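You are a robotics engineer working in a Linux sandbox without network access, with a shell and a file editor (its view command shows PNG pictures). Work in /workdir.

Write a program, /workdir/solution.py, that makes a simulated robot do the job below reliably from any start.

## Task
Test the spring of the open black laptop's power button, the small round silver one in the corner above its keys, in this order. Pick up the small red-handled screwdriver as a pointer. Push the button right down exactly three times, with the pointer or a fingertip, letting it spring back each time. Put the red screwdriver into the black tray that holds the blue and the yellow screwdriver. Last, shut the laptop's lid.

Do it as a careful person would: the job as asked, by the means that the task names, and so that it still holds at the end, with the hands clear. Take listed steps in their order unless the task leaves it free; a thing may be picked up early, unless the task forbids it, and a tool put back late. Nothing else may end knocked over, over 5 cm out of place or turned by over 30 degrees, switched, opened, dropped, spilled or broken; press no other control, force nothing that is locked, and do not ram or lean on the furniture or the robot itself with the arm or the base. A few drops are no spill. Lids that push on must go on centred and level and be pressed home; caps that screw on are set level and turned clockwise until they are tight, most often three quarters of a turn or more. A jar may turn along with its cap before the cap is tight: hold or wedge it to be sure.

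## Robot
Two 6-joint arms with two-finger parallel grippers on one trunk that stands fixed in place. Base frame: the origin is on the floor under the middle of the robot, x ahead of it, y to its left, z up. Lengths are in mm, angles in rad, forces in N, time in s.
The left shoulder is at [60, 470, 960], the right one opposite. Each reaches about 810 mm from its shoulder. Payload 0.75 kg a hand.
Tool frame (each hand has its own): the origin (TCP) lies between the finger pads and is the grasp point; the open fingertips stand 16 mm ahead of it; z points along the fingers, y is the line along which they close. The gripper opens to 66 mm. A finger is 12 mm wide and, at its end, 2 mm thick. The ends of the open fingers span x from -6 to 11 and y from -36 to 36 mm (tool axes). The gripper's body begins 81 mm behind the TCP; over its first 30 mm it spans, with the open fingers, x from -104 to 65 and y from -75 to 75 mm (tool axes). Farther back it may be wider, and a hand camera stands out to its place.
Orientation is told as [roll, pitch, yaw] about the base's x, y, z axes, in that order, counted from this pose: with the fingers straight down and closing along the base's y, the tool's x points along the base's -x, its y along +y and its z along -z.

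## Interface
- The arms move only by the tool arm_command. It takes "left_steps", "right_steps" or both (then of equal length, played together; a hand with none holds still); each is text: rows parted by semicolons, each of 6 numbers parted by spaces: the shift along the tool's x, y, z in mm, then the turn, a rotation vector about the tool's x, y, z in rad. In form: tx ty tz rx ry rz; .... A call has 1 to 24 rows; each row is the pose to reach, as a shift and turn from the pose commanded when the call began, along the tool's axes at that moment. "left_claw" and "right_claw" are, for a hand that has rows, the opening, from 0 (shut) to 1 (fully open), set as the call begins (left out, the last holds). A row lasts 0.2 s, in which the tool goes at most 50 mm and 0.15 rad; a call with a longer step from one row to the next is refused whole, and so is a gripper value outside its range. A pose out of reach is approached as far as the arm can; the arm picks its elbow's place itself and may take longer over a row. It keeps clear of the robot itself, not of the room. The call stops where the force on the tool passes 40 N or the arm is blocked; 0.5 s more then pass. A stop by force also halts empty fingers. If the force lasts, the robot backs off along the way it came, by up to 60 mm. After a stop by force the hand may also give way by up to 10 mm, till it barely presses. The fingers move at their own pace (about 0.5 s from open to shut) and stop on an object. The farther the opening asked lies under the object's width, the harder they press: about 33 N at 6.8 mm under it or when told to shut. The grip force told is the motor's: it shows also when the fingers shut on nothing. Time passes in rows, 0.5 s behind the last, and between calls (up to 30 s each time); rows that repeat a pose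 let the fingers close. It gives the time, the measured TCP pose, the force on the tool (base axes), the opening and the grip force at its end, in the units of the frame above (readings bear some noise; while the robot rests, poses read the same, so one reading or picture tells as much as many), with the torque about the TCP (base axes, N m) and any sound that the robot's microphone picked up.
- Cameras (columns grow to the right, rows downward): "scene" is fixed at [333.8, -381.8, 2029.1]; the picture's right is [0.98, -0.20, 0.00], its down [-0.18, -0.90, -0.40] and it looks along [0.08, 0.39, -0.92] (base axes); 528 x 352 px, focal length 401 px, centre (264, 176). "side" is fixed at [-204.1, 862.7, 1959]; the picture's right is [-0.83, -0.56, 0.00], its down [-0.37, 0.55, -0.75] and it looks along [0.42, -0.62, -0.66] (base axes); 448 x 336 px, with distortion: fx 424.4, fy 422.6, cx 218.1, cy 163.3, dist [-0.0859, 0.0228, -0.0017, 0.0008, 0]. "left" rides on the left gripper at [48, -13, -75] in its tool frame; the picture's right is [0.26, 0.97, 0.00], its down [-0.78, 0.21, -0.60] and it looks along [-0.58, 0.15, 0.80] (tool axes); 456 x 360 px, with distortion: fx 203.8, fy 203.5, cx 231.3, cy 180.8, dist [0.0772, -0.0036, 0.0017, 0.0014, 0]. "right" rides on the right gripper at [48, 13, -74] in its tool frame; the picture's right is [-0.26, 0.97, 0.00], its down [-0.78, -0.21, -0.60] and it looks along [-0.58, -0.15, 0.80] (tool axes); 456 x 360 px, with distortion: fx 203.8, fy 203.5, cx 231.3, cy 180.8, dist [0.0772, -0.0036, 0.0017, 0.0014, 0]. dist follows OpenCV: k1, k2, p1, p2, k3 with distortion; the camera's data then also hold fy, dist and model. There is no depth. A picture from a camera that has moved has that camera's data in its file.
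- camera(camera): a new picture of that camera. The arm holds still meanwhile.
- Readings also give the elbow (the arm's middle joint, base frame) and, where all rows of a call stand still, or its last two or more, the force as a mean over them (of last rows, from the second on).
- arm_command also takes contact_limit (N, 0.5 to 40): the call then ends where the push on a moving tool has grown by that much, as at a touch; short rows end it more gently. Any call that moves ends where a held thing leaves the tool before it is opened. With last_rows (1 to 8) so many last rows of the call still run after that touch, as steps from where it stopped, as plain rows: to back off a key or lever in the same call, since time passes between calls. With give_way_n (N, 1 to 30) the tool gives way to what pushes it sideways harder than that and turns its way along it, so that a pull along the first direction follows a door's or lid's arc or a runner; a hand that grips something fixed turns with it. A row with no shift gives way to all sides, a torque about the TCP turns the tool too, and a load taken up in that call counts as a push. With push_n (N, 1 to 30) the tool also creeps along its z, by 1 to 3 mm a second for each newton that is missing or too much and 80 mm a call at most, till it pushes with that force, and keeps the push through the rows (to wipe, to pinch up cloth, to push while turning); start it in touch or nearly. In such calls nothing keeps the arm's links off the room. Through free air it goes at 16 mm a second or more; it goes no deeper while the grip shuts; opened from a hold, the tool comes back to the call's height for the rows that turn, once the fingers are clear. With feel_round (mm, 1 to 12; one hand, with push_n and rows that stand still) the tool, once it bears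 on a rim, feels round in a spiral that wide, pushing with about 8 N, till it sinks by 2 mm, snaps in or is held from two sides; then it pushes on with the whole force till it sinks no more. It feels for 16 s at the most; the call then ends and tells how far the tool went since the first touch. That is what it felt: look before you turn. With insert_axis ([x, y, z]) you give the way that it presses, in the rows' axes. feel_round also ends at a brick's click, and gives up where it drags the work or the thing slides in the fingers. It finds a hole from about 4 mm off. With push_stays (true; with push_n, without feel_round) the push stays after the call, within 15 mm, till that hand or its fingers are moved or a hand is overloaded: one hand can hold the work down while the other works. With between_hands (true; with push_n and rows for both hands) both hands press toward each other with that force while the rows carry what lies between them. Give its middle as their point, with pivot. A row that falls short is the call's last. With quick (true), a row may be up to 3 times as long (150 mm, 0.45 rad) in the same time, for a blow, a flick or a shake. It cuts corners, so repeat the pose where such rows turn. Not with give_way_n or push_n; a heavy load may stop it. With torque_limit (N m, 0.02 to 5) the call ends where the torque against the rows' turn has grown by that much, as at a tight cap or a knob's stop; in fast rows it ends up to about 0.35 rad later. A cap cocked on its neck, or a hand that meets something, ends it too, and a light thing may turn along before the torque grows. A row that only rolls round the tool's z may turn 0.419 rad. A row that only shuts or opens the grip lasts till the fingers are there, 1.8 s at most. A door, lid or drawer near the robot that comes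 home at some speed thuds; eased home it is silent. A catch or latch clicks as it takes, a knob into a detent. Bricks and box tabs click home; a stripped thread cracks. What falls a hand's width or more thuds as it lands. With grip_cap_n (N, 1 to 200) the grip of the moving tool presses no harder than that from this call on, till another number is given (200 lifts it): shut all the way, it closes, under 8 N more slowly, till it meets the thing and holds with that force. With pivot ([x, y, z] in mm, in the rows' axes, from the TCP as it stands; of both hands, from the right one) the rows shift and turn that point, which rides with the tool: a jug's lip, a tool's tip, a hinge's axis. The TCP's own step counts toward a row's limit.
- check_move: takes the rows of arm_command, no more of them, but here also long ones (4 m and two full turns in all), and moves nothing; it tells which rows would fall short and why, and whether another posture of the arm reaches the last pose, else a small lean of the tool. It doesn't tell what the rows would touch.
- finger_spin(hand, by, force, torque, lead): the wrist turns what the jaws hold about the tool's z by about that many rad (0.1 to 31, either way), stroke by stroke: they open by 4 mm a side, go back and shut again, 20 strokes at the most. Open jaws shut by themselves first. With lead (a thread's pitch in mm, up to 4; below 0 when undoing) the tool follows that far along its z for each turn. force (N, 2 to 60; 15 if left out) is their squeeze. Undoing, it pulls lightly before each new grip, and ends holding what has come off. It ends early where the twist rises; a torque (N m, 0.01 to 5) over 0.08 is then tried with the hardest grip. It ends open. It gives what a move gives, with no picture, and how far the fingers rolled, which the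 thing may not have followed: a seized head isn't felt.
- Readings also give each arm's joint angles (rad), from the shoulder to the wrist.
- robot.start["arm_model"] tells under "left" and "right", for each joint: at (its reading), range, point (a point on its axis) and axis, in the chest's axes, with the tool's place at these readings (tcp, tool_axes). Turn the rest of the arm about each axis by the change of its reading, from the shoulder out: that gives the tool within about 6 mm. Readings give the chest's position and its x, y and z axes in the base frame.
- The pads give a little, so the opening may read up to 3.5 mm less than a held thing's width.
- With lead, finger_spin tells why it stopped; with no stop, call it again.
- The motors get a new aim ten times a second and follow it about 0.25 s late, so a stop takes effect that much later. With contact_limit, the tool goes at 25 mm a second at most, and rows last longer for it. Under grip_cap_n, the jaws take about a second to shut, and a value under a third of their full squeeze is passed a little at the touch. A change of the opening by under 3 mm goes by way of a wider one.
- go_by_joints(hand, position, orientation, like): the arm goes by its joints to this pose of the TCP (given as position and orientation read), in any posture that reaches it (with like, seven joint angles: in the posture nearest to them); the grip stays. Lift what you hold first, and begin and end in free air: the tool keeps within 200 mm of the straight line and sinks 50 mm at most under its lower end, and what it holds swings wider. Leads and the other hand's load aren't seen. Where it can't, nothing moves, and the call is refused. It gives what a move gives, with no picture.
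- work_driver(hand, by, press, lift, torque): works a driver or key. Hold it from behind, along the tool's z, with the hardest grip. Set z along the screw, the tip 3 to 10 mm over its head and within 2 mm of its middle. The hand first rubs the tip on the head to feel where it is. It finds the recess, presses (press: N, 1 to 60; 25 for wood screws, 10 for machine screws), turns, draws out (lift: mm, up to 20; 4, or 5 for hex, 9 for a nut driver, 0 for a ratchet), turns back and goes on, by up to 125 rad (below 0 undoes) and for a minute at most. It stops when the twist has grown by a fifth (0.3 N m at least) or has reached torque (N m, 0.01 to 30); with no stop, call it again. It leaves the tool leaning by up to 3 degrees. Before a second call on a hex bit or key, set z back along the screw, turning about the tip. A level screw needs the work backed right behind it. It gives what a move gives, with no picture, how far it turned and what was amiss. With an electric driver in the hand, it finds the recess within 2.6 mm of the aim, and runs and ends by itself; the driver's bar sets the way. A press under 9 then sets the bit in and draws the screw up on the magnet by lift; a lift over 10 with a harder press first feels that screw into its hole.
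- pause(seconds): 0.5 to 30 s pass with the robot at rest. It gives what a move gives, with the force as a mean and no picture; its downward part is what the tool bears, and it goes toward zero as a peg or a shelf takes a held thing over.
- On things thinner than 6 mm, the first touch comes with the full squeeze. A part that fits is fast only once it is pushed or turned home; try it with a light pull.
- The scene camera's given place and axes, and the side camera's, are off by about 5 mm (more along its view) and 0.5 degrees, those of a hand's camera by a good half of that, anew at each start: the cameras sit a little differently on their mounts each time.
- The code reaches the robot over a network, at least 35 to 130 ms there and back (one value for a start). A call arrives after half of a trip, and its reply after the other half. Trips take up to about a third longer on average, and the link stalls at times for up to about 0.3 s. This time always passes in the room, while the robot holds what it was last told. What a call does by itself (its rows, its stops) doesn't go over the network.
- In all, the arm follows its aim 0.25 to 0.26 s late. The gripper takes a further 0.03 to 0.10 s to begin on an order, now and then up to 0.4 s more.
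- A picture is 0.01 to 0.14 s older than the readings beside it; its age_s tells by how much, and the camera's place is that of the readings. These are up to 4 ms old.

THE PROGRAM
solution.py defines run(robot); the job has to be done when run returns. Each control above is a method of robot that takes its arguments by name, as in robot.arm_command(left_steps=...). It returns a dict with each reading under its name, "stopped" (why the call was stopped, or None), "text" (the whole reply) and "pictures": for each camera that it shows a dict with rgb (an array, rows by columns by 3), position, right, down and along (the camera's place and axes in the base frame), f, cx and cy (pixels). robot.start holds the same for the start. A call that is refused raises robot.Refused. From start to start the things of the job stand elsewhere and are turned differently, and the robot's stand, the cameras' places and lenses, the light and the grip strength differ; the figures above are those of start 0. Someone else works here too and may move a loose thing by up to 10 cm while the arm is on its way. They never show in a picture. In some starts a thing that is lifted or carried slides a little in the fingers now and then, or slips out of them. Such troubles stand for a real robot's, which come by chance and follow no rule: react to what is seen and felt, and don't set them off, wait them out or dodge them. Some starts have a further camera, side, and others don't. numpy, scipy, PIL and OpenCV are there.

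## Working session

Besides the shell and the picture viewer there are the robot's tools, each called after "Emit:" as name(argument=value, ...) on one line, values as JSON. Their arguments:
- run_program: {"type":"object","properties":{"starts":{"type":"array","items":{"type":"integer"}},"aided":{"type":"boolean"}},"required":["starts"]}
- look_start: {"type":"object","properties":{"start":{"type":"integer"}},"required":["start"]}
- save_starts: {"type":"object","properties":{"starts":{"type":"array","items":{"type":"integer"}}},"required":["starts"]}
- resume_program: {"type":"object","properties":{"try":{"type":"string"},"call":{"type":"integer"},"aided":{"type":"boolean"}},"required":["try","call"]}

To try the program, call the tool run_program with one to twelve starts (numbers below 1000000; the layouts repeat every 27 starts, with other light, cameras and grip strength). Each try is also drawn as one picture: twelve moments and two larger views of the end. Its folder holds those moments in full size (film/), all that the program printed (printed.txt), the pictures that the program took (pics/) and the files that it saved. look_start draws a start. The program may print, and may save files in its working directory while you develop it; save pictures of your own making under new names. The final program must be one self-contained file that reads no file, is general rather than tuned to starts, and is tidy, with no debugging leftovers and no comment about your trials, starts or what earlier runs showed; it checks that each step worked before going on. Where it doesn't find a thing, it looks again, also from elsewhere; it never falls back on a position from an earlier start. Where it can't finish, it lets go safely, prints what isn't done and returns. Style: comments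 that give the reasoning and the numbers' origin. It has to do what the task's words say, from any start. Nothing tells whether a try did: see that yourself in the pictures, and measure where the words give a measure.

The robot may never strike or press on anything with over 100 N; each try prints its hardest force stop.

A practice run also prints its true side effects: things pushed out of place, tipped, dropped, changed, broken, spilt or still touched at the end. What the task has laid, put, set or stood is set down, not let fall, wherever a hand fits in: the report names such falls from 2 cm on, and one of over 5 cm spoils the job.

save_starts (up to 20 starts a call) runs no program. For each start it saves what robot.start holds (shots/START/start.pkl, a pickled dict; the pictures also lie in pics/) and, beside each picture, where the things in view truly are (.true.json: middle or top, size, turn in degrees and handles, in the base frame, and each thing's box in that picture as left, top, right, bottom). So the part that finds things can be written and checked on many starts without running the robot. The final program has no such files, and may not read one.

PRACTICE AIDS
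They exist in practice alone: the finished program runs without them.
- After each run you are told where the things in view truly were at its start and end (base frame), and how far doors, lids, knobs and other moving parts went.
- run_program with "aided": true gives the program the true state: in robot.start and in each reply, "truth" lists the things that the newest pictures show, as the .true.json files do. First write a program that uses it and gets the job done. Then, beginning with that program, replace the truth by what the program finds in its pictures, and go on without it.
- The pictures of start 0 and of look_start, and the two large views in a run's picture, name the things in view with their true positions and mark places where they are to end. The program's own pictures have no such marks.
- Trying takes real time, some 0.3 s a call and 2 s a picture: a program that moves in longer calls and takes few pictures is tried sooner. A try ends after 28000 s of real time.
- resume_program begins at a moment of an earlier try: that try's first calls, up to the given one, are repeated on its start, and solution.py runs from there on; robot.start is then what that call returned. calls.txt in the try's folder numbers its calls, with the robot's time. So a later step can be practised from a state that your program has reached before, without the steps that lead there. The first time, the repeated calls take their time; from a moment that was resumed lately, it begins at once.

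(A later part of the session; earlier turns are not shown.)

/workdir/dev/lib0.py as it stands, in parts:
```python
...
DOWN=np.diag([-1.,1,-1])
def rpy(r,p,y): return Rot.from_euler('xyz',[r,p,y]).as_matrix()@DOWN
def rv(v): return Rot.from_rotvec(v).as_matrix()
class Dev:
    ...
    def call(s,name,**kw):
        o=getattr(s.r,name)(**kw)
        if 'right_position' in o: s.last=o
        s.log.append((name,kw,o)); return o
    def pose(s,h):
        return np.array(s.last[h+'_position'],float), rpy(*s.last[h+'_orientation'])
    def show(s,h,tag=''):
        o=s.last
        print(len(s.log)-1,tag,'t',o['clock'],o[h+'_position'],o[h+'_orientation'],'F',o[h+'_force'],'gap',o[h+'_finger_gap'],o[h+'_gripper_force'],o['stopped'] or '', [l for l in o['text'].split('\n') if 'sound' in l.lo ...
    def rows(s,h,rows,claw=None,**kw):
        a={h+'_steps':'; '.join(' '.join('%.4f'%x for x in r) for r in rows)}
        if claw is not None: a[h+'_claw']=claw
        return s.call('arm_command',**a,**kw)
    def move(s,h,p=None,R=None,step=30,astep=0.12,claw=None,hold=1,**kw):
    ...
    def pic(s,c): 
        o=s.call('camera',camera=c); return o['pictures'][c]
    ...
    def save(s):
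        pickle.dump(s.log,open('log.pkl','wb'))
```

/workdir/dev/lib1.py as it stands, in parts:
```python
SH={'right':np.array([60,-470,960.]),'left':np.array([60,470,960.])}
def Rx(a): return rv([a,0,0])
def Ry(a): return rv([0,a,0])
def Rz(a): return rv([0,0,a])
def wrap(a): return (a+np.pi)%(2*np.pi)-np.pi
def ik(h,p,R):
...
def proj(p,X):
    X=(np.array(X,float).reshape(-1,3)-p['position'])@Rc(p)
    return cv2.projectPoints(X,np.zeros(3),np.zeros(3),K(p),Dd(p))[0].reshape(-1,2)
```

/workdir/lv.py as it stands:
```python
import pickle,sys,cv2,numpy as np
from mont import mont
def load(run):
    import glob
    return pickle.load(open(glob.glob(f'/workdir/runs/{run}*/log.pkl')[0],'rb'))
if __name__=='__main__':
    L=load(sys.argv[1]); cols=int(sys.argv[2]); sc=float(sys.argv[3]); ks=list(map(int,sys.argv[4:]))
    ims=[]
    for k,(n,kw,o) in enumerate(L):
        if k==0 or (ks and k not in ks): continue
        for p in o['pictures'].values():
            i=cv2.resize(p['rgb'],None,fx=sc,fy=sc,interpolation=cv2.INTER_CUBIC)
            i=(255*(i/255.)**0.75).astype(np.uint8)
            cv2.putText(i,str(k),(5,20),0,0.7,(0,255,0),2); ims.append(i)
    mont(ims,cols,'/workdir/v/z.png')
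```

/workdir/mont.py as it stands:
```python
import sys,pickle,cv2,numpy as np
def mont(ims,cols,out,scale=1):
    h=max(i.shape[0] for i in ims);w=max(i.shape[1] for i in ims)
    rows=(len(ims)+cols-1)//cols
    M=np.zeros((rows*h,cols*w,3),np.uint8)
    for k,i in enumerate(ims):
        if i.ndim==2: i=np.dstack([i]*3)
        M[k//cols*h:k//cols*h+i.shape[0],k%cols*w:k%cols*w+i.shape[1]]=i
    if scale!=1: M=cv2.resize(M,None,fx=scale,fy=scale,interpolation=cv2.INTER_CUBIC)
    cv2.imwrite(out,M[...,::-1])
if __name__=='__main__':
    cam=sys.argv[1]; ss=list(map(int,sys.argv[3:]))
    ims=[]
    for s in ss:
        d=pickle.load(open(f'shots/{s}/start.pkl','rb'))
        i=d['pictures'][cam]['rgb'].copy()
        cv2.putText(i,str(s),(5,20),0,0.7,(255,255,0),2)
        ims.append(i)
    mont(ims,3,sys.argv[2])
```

```bash
cd /workdir; grep -v -E '^(left|chest|right|clock)' runs/006_start36/printed.txt | cut -c1-190 | sed "s/('laptop lid.*//"; python3 - <<'E'
from lv import *
L=load('006')
for k in (23,25,27,29,31): print(k,L[k][1]['right_steps'][-120:])
E
python3 lv.py 006 3 1 4 10 16 22 24 26
```

```text
    [('precision scre', [454.0, -29.0, 988.0], None, 169.0, 62), ('laptop power b', [479.0, -73.0, 906.0], -0.0, None, None), 
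3  t 28.6 [468.2, -68.4, 947.2] [-0.742, -0.923, 1.99] F [-12.3, -6.9, 3.8] gap 12.0 23.7  
    [('precision scre', [459.0, -32.0, 978.0], None, 170.0, 62), ('laptop power b', [479.0, -73.0, 906.0], -0.0, None, None), 
5  t 29.6 [469.4, -69.1, 947.3] [-0.745, -0.925, 1.993] F [-9.6, -6.7, 3.8] gap 12.0 23.9  
    [('precision scre', [460.0, -33.0, 978.0], None, 170.0, 62), ('laptop power b', [479.0, -73.0, 906.0], -0.0, None, None), 
7  t 30.6 [469.5, -68.8, 944.8] [-0.742, -0.925, 1.988] F [-11.4, -8.0, 3.1] gap 12.0 23.7  
    [('precision scre', [461.0, -33.0, 976.0], None, 170.0, 62), ('laptop power b', [479.0, -73.0, 906.0], -0.0, None, None), 
9  t 31.5 [470.5, -68.5, 944.7] [-0.747, -0.927, 1.993] F [-7.6, -4.5, 4.3] gap 12.0 23.6  
    [('precision scre', [461.0, -32.0, 976.0], None, 169.0, 63), ('laptop power b', [479.0, -73.0, 906.0], -0.0, None, None), 
11  t 32.6 [470.8, -68.2, 944.6] [-0.756, -0.925, 2.0] F [-2.7, -1.4, 5.3] gap 12.0 24.5  
    [('precision scre', [461.0, -32.0, 976.0], None, 169.0, 63), ('laptop power b', [479.0, -73.0, 906.0], -0.0, None, None), 
13  t 33.5 [471.1, -68.2, 943.1] [-0.754, -0.925, 1.998] F [-3.6, -1.5, 4.9] gap 12.0 24.0  
    [('precision scre', [462.0, -32.0, 975.0], None, 169.0, 63), ('laptop power b', [479.0, -73.0, 906.0], -0.0, None, None), 
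15  t 34.5 [471.8, -68.5, 942.2] [-0.757, -0.927, 2.002] F [-3.0, -0.9, 5.2] gap 12.0 23.7  
    [('precision scre', [462.0, -32.0, 974.0], None, 169.0, 63), ('laptop power b', [479.0, -73.0, 906.0], -0.0, None, None), 
17  t 35.5 [472.5, -68.5, 941.4] [-0.759, -0.927, 2.002] F [-0.9, 0.0, 5.4] gap 12.0 23.8  
    [('precision scre', [463.0, -32.0, 973.0], None, 169.0, 63), ('laptop power b', [479.0, -73.0, 906.0], -0.0, None, None), 
19  t 36.5 [472.1, -68.6, 940.4] [-0.757, -0.927, 2.0] F [-3.6, -0.1, 5.6] gap 12.0 24.5  
    [('precision scre', [463.0, -32.0, 972.0], None, 169.0, 63), ('laptop power b', [479.0, -73.0, 906.0], -0.0, None, None), 
21  t 37.4 [472.3, -68.5, 940.2] [-0.763, -0.927, 2.005] F [-2.7, -0.3, 5.7] gap 12.0 23.8  
    [('precision scre', [463.0, -32.0, 972.0], None, 169.0, 63), ('laptop power b', [479.0, -73.0, 906.0], 0.1, None, None), 
23  t 38.9 [470.7, -68.9, 939.2] [-0.722, -0.927, 1.976] F [-0.1, -2.6, -3.2] gap 12.0 23.9  ['heard: click']
    [('precision scre', [461.0, -32.0, 971.0], None, 170.0, 62), ('laptop power b', [479.0, -73.0, 905.0], 1.1, None, None), 
25  t 42.3 [473.2, -68.2, 942.9] [-0.761, -0.928, 2.002] F [6.2, 5.7, 1.1] gap 12.0 23.5 stopped in row 13 (right hand): the force on the tool changed by as much as was asked; the commanded 
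    [('precision scre', [464.0, -32.0, 974.0], None, 169.0, 63), ('laptop power b', [479.0, -73.0, 906.0], -0.0, None, None), 
stopped in row 13 (right hand): the force on the tool changed by as much as was asked; the commanded pose now lies on the row's line, as far along as the tool got
27  t 43.6 [470.0, -69.2, 939.3] [-0.705, -0.923, 1.962] F [-1.4, -0.7, -7.4] gap 12.0 23.9  ['heard: click']
    [('precision scre', [461.0, -33.0, 971.0], None, 170.0, 61), ('laptop power b', [479.0, -73.0, 905.0], 1.1, None, None), 
29  t 48.4 [474.5, -68.5, 941.3] [-0.768, -0.927, 2.004] F [2.3, 0.4, 5.2] gap 12.0 23.8  
    [('precision scre', [465.0, -32.0, 973.0], None, 169.0, 63), ('laptop power b', [479.0, -73.0, 906.0], -0.0, None, None), 
31  t 49.8 [472.4, -68.6, 939.0] [-0.739, -0.925, 1.985] F [-2.1, -1.1, -0.9] gap 12.0 23.7  ['heard: click']
    [('precision scre', [463.0, -32.0, 971.0], None, 170.0, 62), ('laptop power b', [479.0, -73.0, 905.0], 1.1, None, None), 
23 2.1692 0.0000 0.0000 0.0000; -7.9982 -4.1482 -4.3383 0.0000 0.0000 0.0000; -11.9973 -6.2223 -6.5075 0.0000 0.0000 0.0000
25 1404 8.1084 0.0000 0.0000 0.0000; 15.1966 7.5371 8.5589 0.0000 0.0000 0.0000; 15.9965 7.9338 9.0094 0.0000 0.0000 0.0000
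27 -1.4469 0.0000 0.0000 0.0000; -5.3362 -2.7560 -2.8939 0.0000 0.0000 0.0000; -8.0042 -4.1340 -4.3408 0.0000 0.0000 0.0000
29 0388 8.2724 0.0000 0.0000 0.0000; 15.1509 7.4298 8.7320 0.0000 0.0000 0.0000; 15.9483 7.8209 9.1916 0.0000 0.0000 0.0000
31 -1.4392 0.0000 0.0000 0.0000; -5.3322 -2.7799 -2.8783 0.0000 0.0000 0.0000; -7.9982 -4.1698 -4.3175 0.0000 0.0000 0.0000
```

View /workdir/v/z.png

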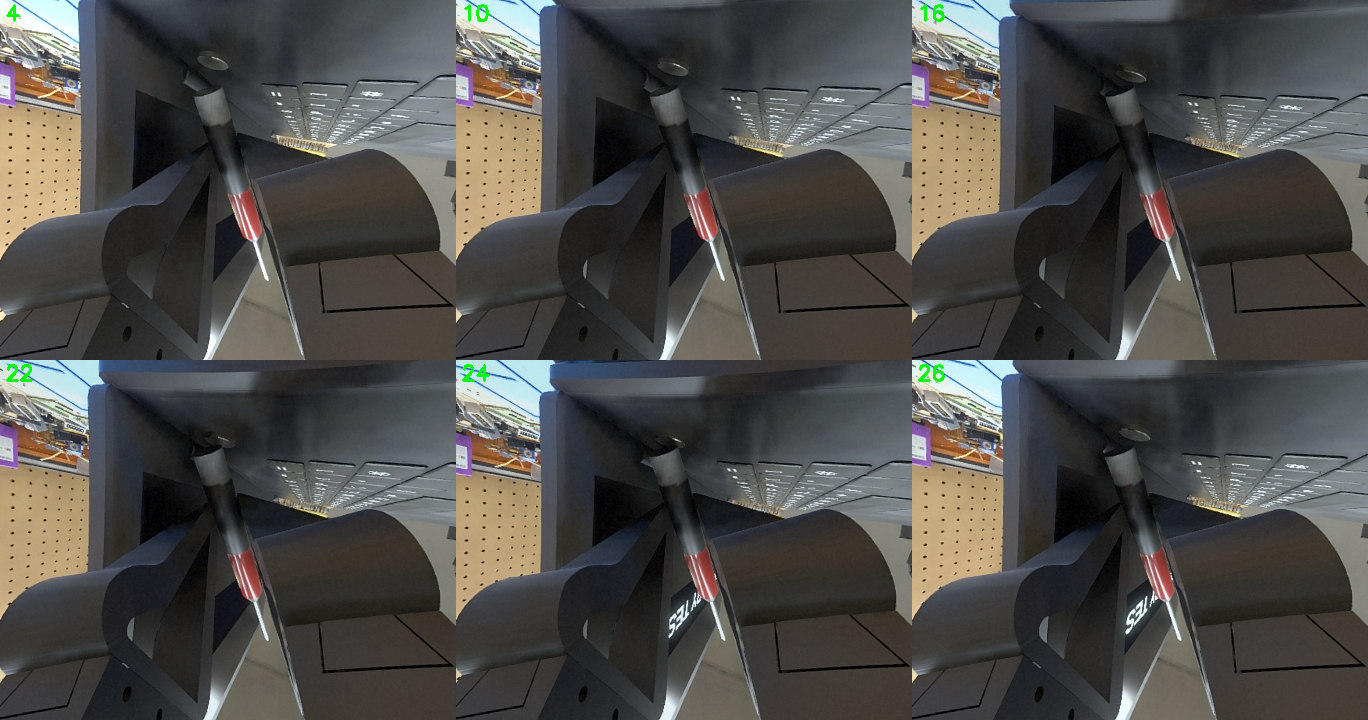

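```bash
cd /workdir; cat > ident.py <<'E'
import sys
exec(open('dev/lib0.py').read());exec(open('dev/lib1.py').read())
from lv import load
np.set_printoptions(precision=1,suppress=True,linewidth=200)
def jac(h,q):
    R=Rz(q[0]);S=SH[h]; ax=[np.array([0,0,1.]),R[:,1]];pt=[S,S]
    R=R@Ry(q[1]);E=S+R@[60,0,300];ax.append(R[:,1]);pt.append(E)
    R=R@Ry(q[2]-np.pi/2);W=E+R@[300,0,0];ax.append(R[:,0]);pt.append(W)
    R=R@Rx(q[3]);ax.append(R[:,1]);pt.append(W);R=R@Ry(q[4]);ax.append(R[:,0]);pt.append(W)
    P=W+R@[199.7,0,0]
    return np.array([np.r_[np.cross(a,P-p)/1000,a] for a,p in zip(ax,pt)]).T
def track(L,h='right'):
    o=L[0][2]; p=np.array(o[h+'_position']);R=rpy(*o[h+'_orientation'])
    for k,(n,kw,o) in enumerate(L):
        if h+'_position' not in o: continue
        if n=='arm_command' and h+'_steps' in kw:
            r=np.array(kw[h+'_steps'].split(';')[-1].split(),float)
            p=p+R@r[:3];R=R@rv(r[3:])
            if o['stopped']: p=np.array(o[h+'_position']);R=rpy(*o[h+'_orientation'])
        qm=np.array(o[h+'_joint angles'])[[0,1,3,4,5,6]]
        qc,_=ik(h,p,R)
        tau=-jac(h,qm).T@np.r_[o[h+'_force'],o[h+'_torque']]
        yield k,n,qc,qm,tau,p,o
if __name__=='__main__':
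  for run in sys.argv[1:]:
    last=None
    for k,n,qc,qm,tau,p,o in track(load(run)):
        print(k,'dqc',(qc-last)*1000 if last is not None else '','err',wrap(qc-qm)*1000,'tau',np.round(tau*10,1),'perr',p-o['right_position'],'STOP' if o['stopped'] else '')
        last=qc
E
python3 ident.py 005 006 | head -38
```

```text
0 dqc  err [-2.1 -0.4  1.1  0.1 -1.2  0.6] tau [ 1.9 -3.4  0.9  1.2  2.2  0. ] perr [0. 0. 0.] 
1 dqc [   28.    617.5  -212.     -2.1  -412.5 -1259.5] err [ 1.9  4.2 -9.9  2.  -3.6  0.1] tau [  1.8 -16.7 -59.4   1.6 -39.9  -0.1] perr [3.1 1.2 1. ] 
2 dqc [    2.2     5.5   -11.5     0.7    -1.5 -1284.4] err [ 0.2 -0.4 -2.4  2.7 -6.2 -3.3] tau [  1.  -14.9 -52.5   0.9 -33.   -0.3] perr [2.1 0.4 0.6] 
4 dqc [  -2.2   33.2  155.     1.8 -189.3   -2.4] err [ -2.    0.9  16.6   4.5 -14.5  -2.7] tau [-0.8 30.2 33.5  0.2  7.   0.1] perr [-1.1 -0.4 -5.5] 
6 dqc [ -2.6  33.1  75.7   2.3 -96.8  -0.3] err [-4.6  4.9  6.3  6.8  0.7 -3. ] tau [-1.1 26.9 29.2 -0.6  5.8 -0.1] perr [-2.1 -1.2 -4.4] 
8 dqc [ -2.3  14.3   9.5   1.  -13.5   0.6] err [-1.9  3.2 12.8  2.8 -7.8  1.6] tau [-3.2 26.9 27.3  0.5  4.1  0.6] perr [-2.2 -0.4 -5.1] 
10 dqc [  0.2   7.   10.3  -0.2 -19.8  -1.6] err [ 0.2 -1.8  2.1  0.6  0.4 -0. ] tau [  7.2  -5.5 -21.2   2.2  -9.2  -0.5] perr [0. 0. 0.] STOP
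12 dqc [0. 0. 0. 0. 0. 0.] err [ 0.2 -1.8  2.1  0.6 -2.6 -0. ] tau [-1.4  2.9  3.8  0.3  3.   0.1] perr [0.4 0.  0. ] 
14 dqc [  4.4 -57.8 -88.2  -5.  132.1   4.9] err [  2.6 -35.6   7.9  -1.5 -17.5   2.9] tau [ -0.3 -42.3 -30.5  -1.    1.3   0.2] perr [ 2.3  1.2 13.3] 
16 dqc [  3.5 -64.8 -84.7  -1.6 106.8 785.4] err [ -0.9 -39.4   9.2   3.9  -9.7   3.3] tau [  3.1 -35.9 -20.3   0.6   5.3   0.6] perr [-0.8  0.5 14.4] 
18 dqc [ 355.5 -298.1  517.6 1292.9 -725.9 -340.4] err [ -2.4 -24.5  18.8  41.8  -2.6 -42.1] tau [ 26.4 -16.3  38.   -6.5  23.1   1. ] perr [-3.2 -1.3  8.9] 
20 dqc [ 186.5  219.6  -48.2  315.8 -178.3 -261.2] err [  4.1   4.2  -3.4  27.6   0.1 -22.3] tau [ -7.1   6.  -36.4   8.6 -12.7   0.9] perr [1.1 3.  1.7] 
22 dqc [  58.9  136.9  -68.1  131.8  -42.7 -109.8] err [  5.    4.1  -1.5  37.4   4.4 -26.1] tau [ -6.9  10.9 -32.9   7.6 -11.2   1.2] perr [0.  3.4 1.9] 
24 dqc [ 13.4  62.8 -19.8  99.    2.  -96.4] err [  4.4   4.9  -4.4  46.5   8.5 -38.5] tau [ -7.2  16.3 -29.8   6.6  -8.2   0.9] perr [0.2 4.  1.7] 
26 dqc [0. 0. 0. 0. 0. 0.] err [  4.4   4.9  -0.4  44.5   8.5 -38.5] tau [ -6.   21.4 -16.4   4.2  -7.7   0.9] perr [-0.1  3.5  0.8] 
28 dqc [0. 0. 0. 0. 0. 0.] err [  4.4   3.9   1.6  44.5   8.5 -38.5] tau [ -5.8  14.  -17.5   4.   -6.    0.5] perr [-0.3  3.2  0.5] 
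0 dqc  err [-1.3 -2.6  0.8  1.   1.7  0.4] tau [-12.3  18.4 -25.2   6.2  -9.5   1.1] perr [0. 0. 0.] 
1 dqc [0. 0. 0. 0. 0. 0.] err [-1.3 -2.6  2.8  1.   1.7  0.4] tau [ -6.   24.9 -19.3   4.5  -8.4   0.6] perr [-0.2 -0.3 -0.3] 
3 dqc [-25.4  21.7  -3.6  11.   24.1 -29. ] err [-10.7  -4.9   4.2  -6.    9.8   6.4] tau [-18.3  18.1 -24.    6.   -8.    0.8] perr [ 2.5 -4.   0.8] 
5 dqc [ 0.   2.9  1.2  7.8  1.  -8.8] err [-8.6 -2.   5.5 -1.2  7.7  0.6] tau [ -8.3  18.7 -17.5   4.9  -4.4   1.2] perr [ 1.3 -3.3 -0.8] 
7 dqc [ 0.   2.9  1.2  7.8  1.  -8.8] err [-8.6 -6.   8.7  1.6  8.7 -3.2] tau [-10.4  14.2 -26.4   6.5  -5.2   1.1] perr [ 1.2 -3.6  0.2] 
9 dqc [ 0.   3.   1.2  7.7  1.  -8.7] err [-8.6 -5.1  9.9 -3.6  7.8  1.1] tau [-9.7 22.  -7.7  3.  -5.1  1.1] perr [ 0.2 -3.9 -1.2] 
11 dqc [ 0.   3.   1.2  7.7  1.1 -8.7] err [-7.6 -3.1 11.1 -3.9  6.9  4.4] tau [-2.3 28.5 11.7 -0.6 -2.3  1.3] perr [-0.1 -4.2 -2.6] 
13 dqc [ 0.   3.   1.2  7.7  1.1 -8.7] err [-7.6 -4.1 12.3 -2.3  8.   2.7] tau [-5.7 25.7  7.6  0.1 -3.2  1. ] perr [-0.4 -4.2 -2.6] 
15 dqc [ 0.   3.   1.2  7.6  1.1 -8.6] err [-5.6 -3.1 13.5 -1.6  6.1  1.1] tau [-5.4 27.9 11.4 -0.8 -3.4  1. ] perr [-1.2 -3.9 -3.2] 
17 dqc [ 0.   3.   1.2  7.6  1.2 -8.6] err [-5.6 -3.1 14.6 -4.1  7.3  4.6] tau [-1.2 29.1 17.8 -2.2 -2.3  0.7] perr [-1.9 -3.9 -3.9] 
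19 dqc [ 0.   3.   1.1  7.5  1.2 -8.5] err [-5.6 -2.1 15.8  3.5  8.5 -3.9] tau [-11.2  30.1  12.8  -0.9  -5.7   0.8] perr [-1.5 -3.8 -4.4] 
21 dqc [ 0.   3.   1.1  7.5  1.2 -8.5] err [-5.6 -1.1 16.9  1.9  7.7 -2.4] tau [-6.8 30.4 14.5 -1.1 -4.1  1. ] perr [-1.7 -3.9 -5.7] 
23 dqc [ -0.1 -29.4 -12.5 -77.3 -10.9  87.1] err [ -5.7 -26.5   9.4 -15.3  -1.2  16.7] tau [  7.4 -16.7 -15.1   2.6   1.6   0.3] perr [ 0.1 -3.4 10.3] 
25 dqc [  5.5  24.9  -7.5  61.4   2.  -66.2] err [-0.2 -1.6  1.9  2.1  0.7 -1.4] tau [ 2.9  6.5 25.6 -3.7  3.8  1. ] perr [0. 0. 0.] STOP
27 dqc [ -0.  -19.5  -8.1 -51.8  -7.2  58.3] err [ -0.2 -18.1  -4.2  27.2  -1.4 -27.1] tau [ -5.3 -40.9 -31.9   5.3   1.   -0.5] perr [ 3.2  1.  13.6] 
29 dqc [  -0.1   41.4   12.1   98.7   15.2 -111.3] err [ -0.3  16.3   5.9  28.   10.7 -32.5] tau [ 9.2 29.2 25.4 -3.9  0.4  1. ] perr [-0.7  0.7 -8.4] 
31 dqc [ -0.  -20.1  -7.2 -49.6  -8.3  56. ] err [ -0.4  -3.8  -1.3  18.3   2.4 -18.5] tau [-2.5 -4.9 -9.2  1.9  0.7  0.5] perr [1.4 0.8 3.9] 
```

```bash
cd /workdir; cat >> dev/lib1.py <<'E'
def fk(h,q):
    R=Rz(q[0])@Ry(q[1]);E=SH[h]+R@[60,0,300]
    R=R@Ry(q[2]-np.pi/2);W=E+R@[300,0,0]
    R=R@Rx(q[3])@Ry(q[4])@Rx(q[5])@Ry(-np.pi/2)@DOWN
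    return W+199.7*R[:,2],R
E
cat > dev/e4.py <<'E'
def run(robot):
    d=Dev(robot);h='right'
    np.set_printoptions(precision=0,suppress=True,linewidth=250)
    st={'c':d.pose(h)}
    def qm(): return np.array(d.last[h+'_joint angles'])[[0,1,3,4,5,6]]
    def jm(q0,q1,n,hold=0):
        p,R=st['c'];rows=[]
        for k in range(1,n+1+hold):
            pp,RR=fk(h,q0+(q1-q0)*min(1,k/n)); rows.append(np.r_[R.T@(pp-p),Rot.from_matrix(R.T@RR).as_rotvec()])
        d.rows(h,rows); st['c']=(pp,RR)
        if d.last['stopped']: print(d.last['stopped'])
    q=ik(h,*st['c'])[0]
    for P,R in (([500,-350,980],rpy(0,0,0)),([480,-200,1030],rpy(-0.74,-0.925,1.987)),([620,-280,1030],rpy(-0.74,-0.925,1.5))):
        qt=ik(h,np.array(P,float),R)[0]; print('pose',qt*1000)
        jm(q,(q+qt)/2,20);jm((q+qt)/2,qt,20); q=qt
        for j in range(6):
            s=0.015 if j==1 else 0.01
            out=[];oth=qm()
            for sg in [1]*4+[-1]*8+[1]*4:
                q2=q.copy();q2[j]+=sg*s; jm(q,q2,1); q=q2; out.append((q-qm())[j]*1000)
            print(j,np.array(out),'others',(qm()-oth)*1000)
        a=qm();d.call('pause',seconds=5);print('creep',(qm()-a)*1000)
    d.save()
E
cat dev/lib0.py dev/lib1.py dev/e4.py > solution.py
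```

```text
(no output)
```

Emit:
run_program(starts=[41,1])

```text
start 41: the program ran to its end; ended at 262 s after 297 calls; force stops 0; side effects: none; picture: runs/007_start41/film.png
truly, at the start (base frame, mm): precision screwdriver middle [511.0, -308.0, 887.0], turned 29.0 degrees; screwdriver tray top [509.0, -101.0, 884.0], turned 103.0 degrees; laptop lid middle [533.0, 200.0, 1017.0], turned to 85.3 degrees (shut 0.0, open 120.0); edge connector strip middle [498.0, 391.0, 881.0], turned -114.0 degrees; scrubbing brush middle [497.0, 700.0, 922.0], turned 0.0 degrees; memory board middle [589.0, 441.0, 881.0], turned 2.0 degrees; laptop middle [434.0, 193.0, 894.0], turned -86.0 degrees; plastic offcut middle [427.0, -164.0, 922.0], turned 48.0 degrees; coax socket middle [638.0, 420.0, 885.0], turned -76.0 degrees
truly, at the end (base frame, mm): precision screwdriver middle [511.0, -308.0, 887.0], turned 29.0 degrees; screwdriver tray top [509.0, -101.0, 884.0], turned 103.0 degrees; laptop lid middle [533.0, 200.0, 1017.0], turned to 85.3 degrees (shut 0.0, open 120.0); board fragment middle [700.0, -400.0, 884.0], turned -90.0 degrees; monitor socket middle [770.0, -365.0, 886.0], turned -23.0 degrees; board fragment middle [667.0, -93.0, 896.0], turned 131.0 degrees; choke coil middle [736.0, -133.0, 883.0], turned 98.0 degrees; choke coil middle [699.0, -98.0, 886.0], turned -180.0 degrees; plastic gear middle [717.0, -95.0, 892.0], turned -91.0 degrees; capacitor middle [693.0, -87.0, 885.0], turned 83.0 degrees; screwdriver tray middle [509.0, -101.0, 900.0], turned 100.0 degrees; capacitor middle [763.0, -134.0, 884.0], turned -93.0 degrees; plastic offcut middle [427.0, -164.0, 922.0], turned 48.0 degrees; precision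 screwdriver middle [511.0, -115.0, 891.0], turned 100.0 degrees; screening can middle [717.0, -95.0, 884.0], turned -91.0 degrees; choke coil middle [741.0, -110.0, 883.0], turned 176.0 degrees
truly, parts that move: laptop lid turns from 0 (shut) to 120 (open) degrees: 85.3 at the start, 85.3 to 85.3 on the way, 85.3 at the end; disk eraser switch turns from -22 (shut) to 22 (open) degrees: -22 at the start, -22 to -22 on the way, -22 at the end
pose [ 266.  349. 1361.   -0. 1431.  266.]
0 [ 4. -2.  1.  2. -4. -4. -2.  1. -4. -4. -3. -3.  4.  2.  5.  1.] others [  1.   5.  -3.  -5. -10.   7.]
1 [  4.   5.   1.  -5. -20. -35. -41. -38. -34. -39. -35. -37. -22.  -7.  -5.   2.] others [ 4. -7. -4.  2.  1.  2.]
2 [10.  7. 12. 12.  2. -3. -1. -2.  0.  1.  1.  2. 13. 18. 12. 14.] others [ 0.  9. -7. -2.  0.  0.]
3 [ 5. 10.  7.  9.  2. -3.  1. -5. -1.  3. -2. -0.  8.  4.  9.  5.] others [ 0.  2.  6.  0.  0. -2.]
4 [ -1.  -6.   0.  -2. -12. -17.  -9. -12. -12. -10. -11.  -9.  -2.   3.  -1.   7.] others [ -2.   2.   5.   0. -12.   0.]
5 [ 5. -2.  1.  6. -4. -9. -3. -8. -1. -4. -7. -6. -1.  5.  3.  8.] others [ 0.  0. -2.  3. 12. -9.]
creep [ 0.  1. -2.  2.  2.  0.]
pose [  303.   108.  1922.  1376.   741. -2233.]
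0 [-1.  0. -2. -1. -7. -5. -6. -8. -5. -5. -5. -1.  1.  7.  3.  3.] others [ -4.  -6.   7.  11.  -1. -12.]
1 [-11.  -2.  -1.  -3. -18. -33. -36. -39. -34. -32. -33. -31. -16.  -4.  -3.   0.] others [  5. -26.  -4.  -7.  -2.  12.]
2 [14. 12.  6. 11.  1.  1. -5. -3. -1. -4. -7. -8.  2. 12. 13. 16.] others [  0.   4. -10.  -9.   3.   5.]
3 [18. 26. 20. 11. 11. 10.  5. 13. 15. 10.  9.  3. 14. 14. 17. 20.] others [  0.   1.  12.   5.   0. -10.]
4 [11. 12.  5.  6. -0.  4. -5.  1. -2. -3.  2. -2.  8. 14. 14.  8.] others [ 2.  0.  2. 12. -5. -9.]
5 [ -5.   5.  -2.   6.  -4. -12.  -8.  -6.  -7. -10. -15.  -9.   1.   4.  -7.  -2.] others [ 0.  2. -2. -8.  2.  3.]
creep [ 0.  0. -2.  1.  0.  0.]
pose [  194.   301.  1645.  1278.   423. -1935.]
0 [-2. -4. -1. -2. -6. -2. -4. -5. -8. -6. -4. -7.  0.  1.  1.  0.] others [ -5.   7. -10. -21.  -3.  23.]
1 [ -3.  -2.  -1.  -0. -15. -30. -40. -36. -35. -36. -39. -38. -23.  -8.  -0.  -3.] others [ 0. -5.  2.  6.  5. -9.]
2 [ 7.  7. 12. 13.  3. -7. -5. -4. -6. -5. -3. -6.  6.  9. 14. 10.] others [ 0.  3. -6. 10. -2. -8.]
3 [19. 24. 32. 14.  2.  3. 10. 11. 10. 10. 12. 23. 33. 42. 27. 27.] others [  0.   2.   4. -16.   2.  21.]
4 [-2.  3.  6.  6.  1. -6. -9. -6. -8. -2. -1. -3.  7.  7.  3.  6.] others [  0.   0.   2.  25.  -9. -28.]
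5 [ -5. -14.  -3. -12. -18. -23. -23. -20. -22. -18. -26.   4. -15.  -7. -18.  -5.] others [  1.   2.   0. -11.   2.   7.]
creep [-1.  0.  1.  2.  2.  0.]

start 1: the program ran to its end; ended at 285 s after 297 calls; force stops 0; side effects: driver red was dragged, not carried; picture: runs/007_start1/film.png
truly, at the start (base frame, mm): precision screwdriver middle [484.0, -386.0, 887.0], turned 138.0 degrees; screwdriver tray top [482.0, -241.0, 884.0], turned -90.0 degrees; laptop lid middle [483.0, 50.0, 1017.0], turned to 85.3 degrees (shut 0.0, open 120.0); scrubbing brush middle [447.0, 550.0, 922.0], turned 0.0 degrees; vice jaw middle [360.0, 740.0, 950.0], slid to 0.0 (shut 0.0, open 80.0); vice screw bar middle [285.0, 740.0, 926.0], turned to 0.0 degrees (shut 0.0, open -200.0); precision screwdriver middle [480.0, -279.0, 891.0], turned -93.0 degrees; edge connector strip middle [448.0, 241.0, 881.0], turned -114.0 degrees; screwdriver tray middle [482.0, -241.0, 900.0], turned -93.0 degrees; memory board middle [539.0, 291.0, 881.0], turned 2.0 degrees; precision screwdriver middle [483.0, -227.0, 891.0], turned -93.0 degrees; antenna lead middle [392.0, -137.0, 870.0]
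truly, at the end (base frame, mm): precision screwdriver middle [428.0, -446.0, 887.0], turned 138.0 degrees; screwdriver tray top [482.0, -241.0, 884.0], turned -90.0 degrees; laptop lid middle [483.0, 50.0, 1017.0], turned to 85.3 degrees (shut 0.0, open 120.0); board fragment middle [617.0, -243.0, 896.0], turned 131.0 degrees; plastic offcut middle [577.0, -199.0, 922.0], turned -145.0 degrees; plastic gear middle [667.0, -245.0, 892.0], turned -91.0 degrees; tuner can middle [635.0, -216.0, 888.0], turned -86.0 degrees; board fragment middle [719.0, -240.0, 905.0], turned 175.0 degrees; display module middle [747.0, -269.0, 920.0], turned -114.0 degrees; jack socket middle [709.0, -266.0, 886.0], turned 18.0 degrees; board fragment middle [667.0, -215.0, 884.0], turned 103.0 degrees; interface board middle [726.0, -240.0, 894.0], turned -79.0 degrees; spindle motor middle [634.0, -174.0, 891.0], turned -90.0 degrees; card reader board middle [711.0, -222.0, 884.0], turned -120.0 degrees; precision screwdriver middle [480.0, -279.0, 891.0], turned -93.0 degrees; precision screwdriver middle [483.0, -227.0, 891.0], turned -93.0 degrees
truly, parts that move: laptop lid turns from 0 (shut) to 120 (open) degrees: 85.3 at the start, 85.3 to 85.3 on the way, 85.3 at the end; vice jaw slides from 0 (shut) to 80 (open) mm: 0 at the start, 0 to 0 on the way, 0 at the end; vice screw bar turns from 0 (shut) to -200 (open) degrees: 0 at the start, 0 to 0 on the way, 0 at the end
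pose [ 266.  349. 1361.   -0. 1431.  266.]
0 [ 4.  2.  3.  2. -1.  2. -5. -1.  1. -5. -3. -3.  4.  3.  1.  2.] others [ 2.  7. -6. -3. -9.  5.]
1 [ -6.   0.   0.   2. -13. -28. -39. -42. -45. -42. -42. -37. -22.  -7.   1.   7.] others [  5. -14.   6.   0.  -9.   3.]
2 [10. 14. 23. 20. 10.  4.  6.  5.  7.  2. -2.  2. 12. 22. 21. 22.] others [ -2.  16. -21.   0.   9.  -7.]
3 [ 8.  6.  6.  3. -3.  1. -4. -0.  2. -4. -0.  2. 12. 10.  7.  7.] others [ 2.  2. 10. -2.  0.  2.]
4 [ -2.  -1.   4.   0. -10.  -8.  -9. -14.  -5.  -6. -13.  -9.   0.   3.  -5.  -5.] others [-2.  1.  2.  2. -2.  0.]
5 [ 5.  2.  8.  4. -8. -2. -5. -8. -8. -7. -8. -8.  0.  5.  5.  2.] others [ 0.  2.  0.  2.  0. -3.]
creep [0. 0. 0. 0. 0. 0.]
pose [  303.   108.  1922.  1376.   741. -2233.]
0 [ 4.  2.  1.  1. -4. -2.  2. -1. -2. -1. -3. -6.  1.  2.  2.  1.] others [ 0. -7.  7. 11. -7. -7.]
1 [-11.  -2.  -1.  -7. -22. -37. -34. -37. -33. -35. -36. -38. -23.  -8.  -6.  -5.] others [  2. -23.  -3.  -4.   3.  -2.]
2 [12. 17. 16. 18.  6.  8.  3. -5. -3. -0. -2.  2. 12. 15. 13. 13.] others [ 0.  4. -4.  4.  0.  0.]
3 [19. 22. 15. 13. 10.  8.  5. -3. 12.  2. -1. -1. 16. 12. 19. 13.] others [ 1.  2.  6. -9. -1. 11.]
4 [ 7. 12. 15.  8.  1. -2.  6. -3.  3.  2.  6. -2.  9. 12. 12. 11.] others [ 0.  0.  0.  7. -7. -7.]
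5 [  1.  -2.   8.   6.  -4. -12. -10.  -8.  -7.  -7.  -6.  -8.   1.  -3.  -9.  -6.] others [ 0.  0.  1. -9.  7.  7.]
creep [ 0.  0. -1. -1.  0.  0.]
pose [  194.   301.  1645.  1278.   423. -1935.]
0 [ 2.  1.  2.  0. -5. -2. -4. -5. -1. -4. -4. -5.  3.  3.  2.  6.] others [-13.   2.  -7. -19.   2.  22.]
1 [  2.   3.   2.   3. -12. -27. -38. -39. -39. -40. -42. -43. -28. -13.  -0.  -1.] others [  6.  -5.  -2.  17.  -2. -24.]
2 [ 9. 16. 15. 16.  6.  3.  4.  3.  7.  0.  1. -6.  4.  7.  7. 13.] others [ 0.  5. -7.  0. -1.  7.]
3 [17. 15. 16. 19. 13. 15. 10. 18. 11. 15.  7. 16. 26. 22. 20. 18.] others [  1.   2.   7. -12.   1.  12.]
4 [  4.   8.   8.   6.  -4.  -9.  -7.  -1.  -8.  -4. -10.  -3.   2.   3.   8.   1.] others [-1.  2. -2.  0.  0.  2.]
5 [ -7. -13. -17.  -3. -13. -18.  -7. -24. -15. -23. -28. -31.  -8. -18.  -8.   2.] others [  1.   0.   0.   7.  -1. -19.]
creep [0. 0. 0. 0. 0. 0.]
```

```bash
cd /workdir; cat > dev/e5.py <<'E'
def run(robot):
    d=Dev(robot);h='right';l='left'
    try:
        for P,R in (([300,330,1120],rpy(0,0.0,-0.3)),([330,250,1060],rpy(0,0.35,-0.3)),([370,200,1000],rpy(0,0.3,-0.3)),([400,160,970],rpy(0,0.0,-0.4)),([440,130,950],rpy(0,-0.25,-0.5)),([380,130,970],rpy(0,-0.1,-0.8))):
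            d.move(l,P,R);d.show(l);d.pic(l)
        d.move(l,[300,200,1100],rpy(0,0,-0.8))
        d.move(l,[250,100,1150],rpy(0,-0.9,-1.57));d.show(l)
        d.move(h,[250,-150,1080],rpy(0,0,0),claw=0.18);d.show(h);d.pic(l)
        d.move(h,[250,-150,1080],rpy(0,0,1.57));d.show(h);d.pic(l)
        d.move(h,[250,-150,1080],rpy(0,0,-1.4));d.show(h);d.pic(l)
    finally: d.save()
E
cat dev/lib0.py dev/lib1.py dev/e5.py > solution.py
```

```text
(no output)
```

Emit:
run_program(starts=[10,14], aided=true)

```text
start 10: the program ran to its end; ended at 28 s after 21 calls; force stops 0; side effects: none; picture: runs/008_start10/film.png
truly, at the start (base frame, mm): precision screwdriver middle [459.0, -247.0, 887.0], turned 17.0 degrees; screwdriver tray top [532.0, -91.0, 884.0], turned -90.0 degrees; laptop lid middle [533.0, 200.0, 1017.0], turned to 85.3 degrees (shut 0.0, open 120.0); scrubbing brush middle [497.0, 700.0, 922.0], turned 0.0 degrees; memory board middle [589.0, 441.0, 881.0], turned 2.0 degrees; laptop middle [434.0, 193.0, 894.0], turned -86.0 degrees; coax socket middle [638.0, 420.0, 885.0], turned -76.0 degrees
truly, at the end (base frame, mm): precision screwdriver middle [459.0, -247.0, 887.0], turned 17.0 degrees; screwdriver tray top [532.0, -91.0, 884.0], turned -90.0 degrees; laptop lid middle [533.0, 200.0, 1017.0], turned to 85.3 degrees (shut 0.0, open 120.0); laptop middle [434.0, 193.0, 894.0], turned -86.0 degrees; antenna lead middle [463.0, 8.0, 868.0]; screwdriver tray middle [532.0, -91.0, 900.0], turned -93.0 degrees; precision screwdriver middle [530.0, -129.0, 891.0], turned -93.0 degrees; precision screwdriver middle [533.0, -77.0, 891.0], turned -93.0 degrees; plastic offcut middle [627.0, -49.0, 922.0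], turned -145.0 degrees; repair mat middle [572.0, 191.0, 881.0], turned -106.0 degrees
truly, parts that move: laptop lid turns from 0 (shut) to 120 (open) degrees: 85.3 at the start, 85.3 to 85.3 on the way, 85.3 at the end; laptop power button slides from 0 (shut) to 1 (open) mm: -0 at the start, -0 to -0 on the way, -0 at the end
1  t 1.8 [298.0, 331.5, 1120.1] [0.007, 0.007, -0.298] F [-9.7, 6.6, -8.9] gap 66.0 0.0  
3  t 3.5 [331.6, 250.2, 1061.3] [0.0, 0.344, -0.3] F [-14.6, 10.7, -9.6] gap 66.0 0.1  
5  t 4.9 [370.0, 201.1, 999.2] [0.003, 0.307, -0.302] F [-15.7, 12.8, -3.9] gap 66.0 0.0  
7  t 6.6 [401.6, 156.1, 969.0] [0.0, 0.0, -0.393] F [9.4, -7.3, 6.3] gap 66.0 0.0  
9  t 8.1 [439.6, 129.9, 955.0] [-0.004, -0.257, -0.497] F [2.7, -2.6, 6.2] gap 66.0 0.0  
11  t 9.6 [383.6, 131.0, 950.5] [0.007, -0.078, -0.801] F [15.3, -15.3, 0.5] gap 66.0 0.0  
14  t 14.6 [246.9, 100.1, 1152.1] [0.017, -0.911, -1.579] F [10.4, -10.0, 7.8] gap 66.0 0.0  
15  t 17.8 [249.5, -152.9, 1078.9] [-0.012, -0.002, -0.002] F [-6.9, -11.9, -6.2] gap 11.9 0.1  
17  t 21.5 [251.0, -148.0, 1080.2] [-0.005, -0.004, 1.569] F [-3.4, -3.9, -0.7] gap 11.9 0.0  
20  t 28.1 [250.9, -148.3, 1079.6] [0.0, -0.002, -1.4] F [2.0, 2.3, 1.9] gap 11.9 0.2

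start 14: the program ran to its end; ended at 28 s after 21 calls; force stops 0; side effects: none; picture: runs/008_start14/film.png
truly, at the start (base frame, mm): precision screwdriver middle [511.0, -308.0, 887.0], turned 29.0 degrees; screwdriver tray top [509.0, -101.0, 884.0], turned 103.0 degrees; laptop lid middle [533.0, 200.0, 1017.0], turned to 85.3 degrees (shut 0.0, open 120.0); edge connector strip middle [498.0, 391.0, 881.0], turned -114.0 degrees; scrubbing brush middle [497.0, 700.0, 922.0], turned 0.0 degrees; memory board middle [589.0, 441.0, 881.0], turned 2.0 degrees; laptop middle [434.0, 193.0, 894.0], turned -86.0 degrees; plastic offcut middle [427.0, -164.0, 922.0], turned 48.0 degrees; coax socket middle [638.0, 420.0, 885.0], turned -76.0 degrees
truly, at the end (base frame, mm): precision screwdriver middle [511.0, -308.0, 887.0], turned 29.0 degrees; screwdriver tray top [509.0, -101.0, 884.0], turned 103.0 degrees; laptop lid middle [533.0, 200.0, 1017.0], turned to 85.3 degrees (shut 0.0, open 120.0); plastic offcut middle [427.0, -164.0, 922.0], turned 48.0 degrees; precision screwdriver middle [511.0, -115.0, 891.0], turned 100.0 degrees; precision screwdriver middle [502.0, -64.0, 891.0], turned 100.0 degrees; screwdriver tray middle [509.0, -101.0, 900.0], turned 100.0 degrees; laptop middle [434.0, 193.0, 894.0], turned -86.0 degrees; antenna lead middle [463.0, 8.0, 868.0]; repair mat middle [572.0, 191.0, 881.0], turned -106.0 degrees
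truly, parts that move: laptop lid turns from 0 (shut) to 120 (open) degrees: 85.3 at the start, 85.3 to 85.3 on the way, 85.3 at the end; laptop power button slides from 0 (shut) to 1 (open) mm: -0 at the start, -0 to -0 on the way, -0 at the end
1  t 1.8 [298.4, 330.7, 1122.0] [0.002, 0.0, -0.3] F [-2.7, 3.8, 1.8] gap 66.1 0.1  
3  t 3.5 [333.1, 251.8, 1057.6] [0.007, 0.351, -0.3] F [-12.2, 10.5, -7.1] gap 66.1 0.0  
5  t 5.0 [368.4, 200.8, 1000.2] [0.002, 0.31, -0.302] F [-12.8, 11.1, -3.9] gap 66.1 0.1  
7  t 6.5 [401.8, 156.8, 967.6] [-0.002, -0.002, -0.389] F [7.7, -6.9, 5.1] gap 66.1 0.0  
9  t 8.1 [440.2, 129.8, 957.6] [0.0, -0.26, -0.503] F [2.7, -1.8, 7.3] gap 66.1 0.0  
11  t 9.6 [381.7, 129.8, 952.8] [0.0, -0.077, -0.798] F [11.9, -11.3, -0.9] gap 66.1 0.1  
14  t 14.7 [248.5, 101.1, 1155.0] [0.011, -0.899, -1.581] F [7.5, -9.5, 7.1] gap 66.1 0.1  
15  t 17.9 [249.5, -152.3, 1077.7] [-0.011, -0.003, -0.002] F [-5.0, -12.2, -6.2] gap 11.8 0.1  
17  t 21.6 [251.2, -148.6, 1079.9] [-0.005, 0.0, 1.564] F [-6.5, -11.3, -7.7] gap 11.8 0.2  
20  t 28.3 [251.1, -149.1, 1077.7] [-0.002, -0.005, -1.408] F [5.5, 8.3, 6.1] gap 11.8 0.1
```

```bash
cd /workdir; python3 lv.py 008_start10 3 1
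```

```text
(no output)
```

View /workdir/v/z.png

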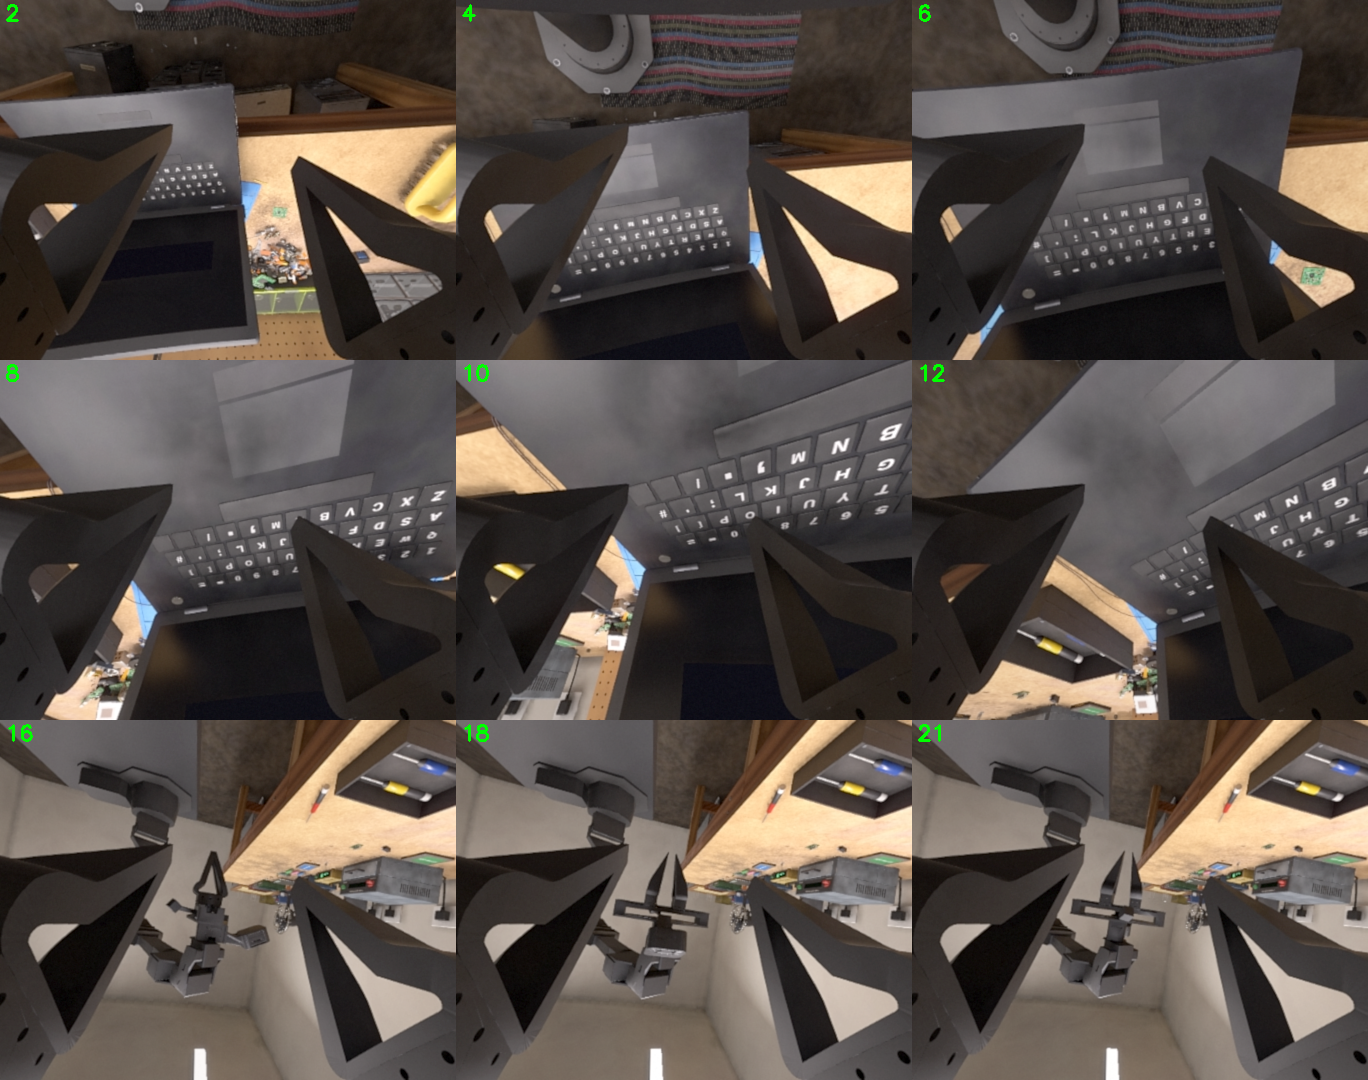

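```bash
cd /workdir; cat > t1.py <<'E'
exec(open('dev/lib0.py').read());exec(open('dev/lib1.py').read())
from lv import load
from mont import mont
L=load('008_start14')
ims=[]
for k,ax in ((16,0),(21,1)):
    p=L[k][2]['pictures']['left'];o=L[k-1][2];P=np.array(o['right_position']);R=rpy(*o['right_orientation'])
    a,z=np.meshgrid(np.arange(-130,130,.5),np.arange(-230,40,.5))
    X=P+a[...,None]*R[:,ax]+z[...,None]*R[:,2]
    uv=proj(p,X).reshape(*a.shape,2).astype(np.float32)
    i=cv2.remap(p['rgb'],uv[...,0],uv[...,1],cv2.INTER_CUBIC)
    i=(255*(i/255.)**0.6).astype(np.uint8)
    for t in range(-120,130,20): cv2.line(i,((t+130)*2,0),((t+130)*2,540),(0,255,0) if t==0 else (0,140,200),1)
    for t in range(-220,40,20): cv2.line(i,(0,(t+230)*2),(520,(t+230)*2),(0,255,0) if t==0 else (0,140,200),1)
    ims.append(i)
mont(ims,2,'v/z.png')
p=L[6][2]['pictures']['left']
cv2.imwrite('v/z2.png',cv2.resize((255*(p['rgb']/255.)**0.7).astype(np.uint8),None,fx=3,fy=3,interpolation=cv2.INTER_CUBIC)[...,::-1])
E
python3 t1.py
```

```text
(no output)
```

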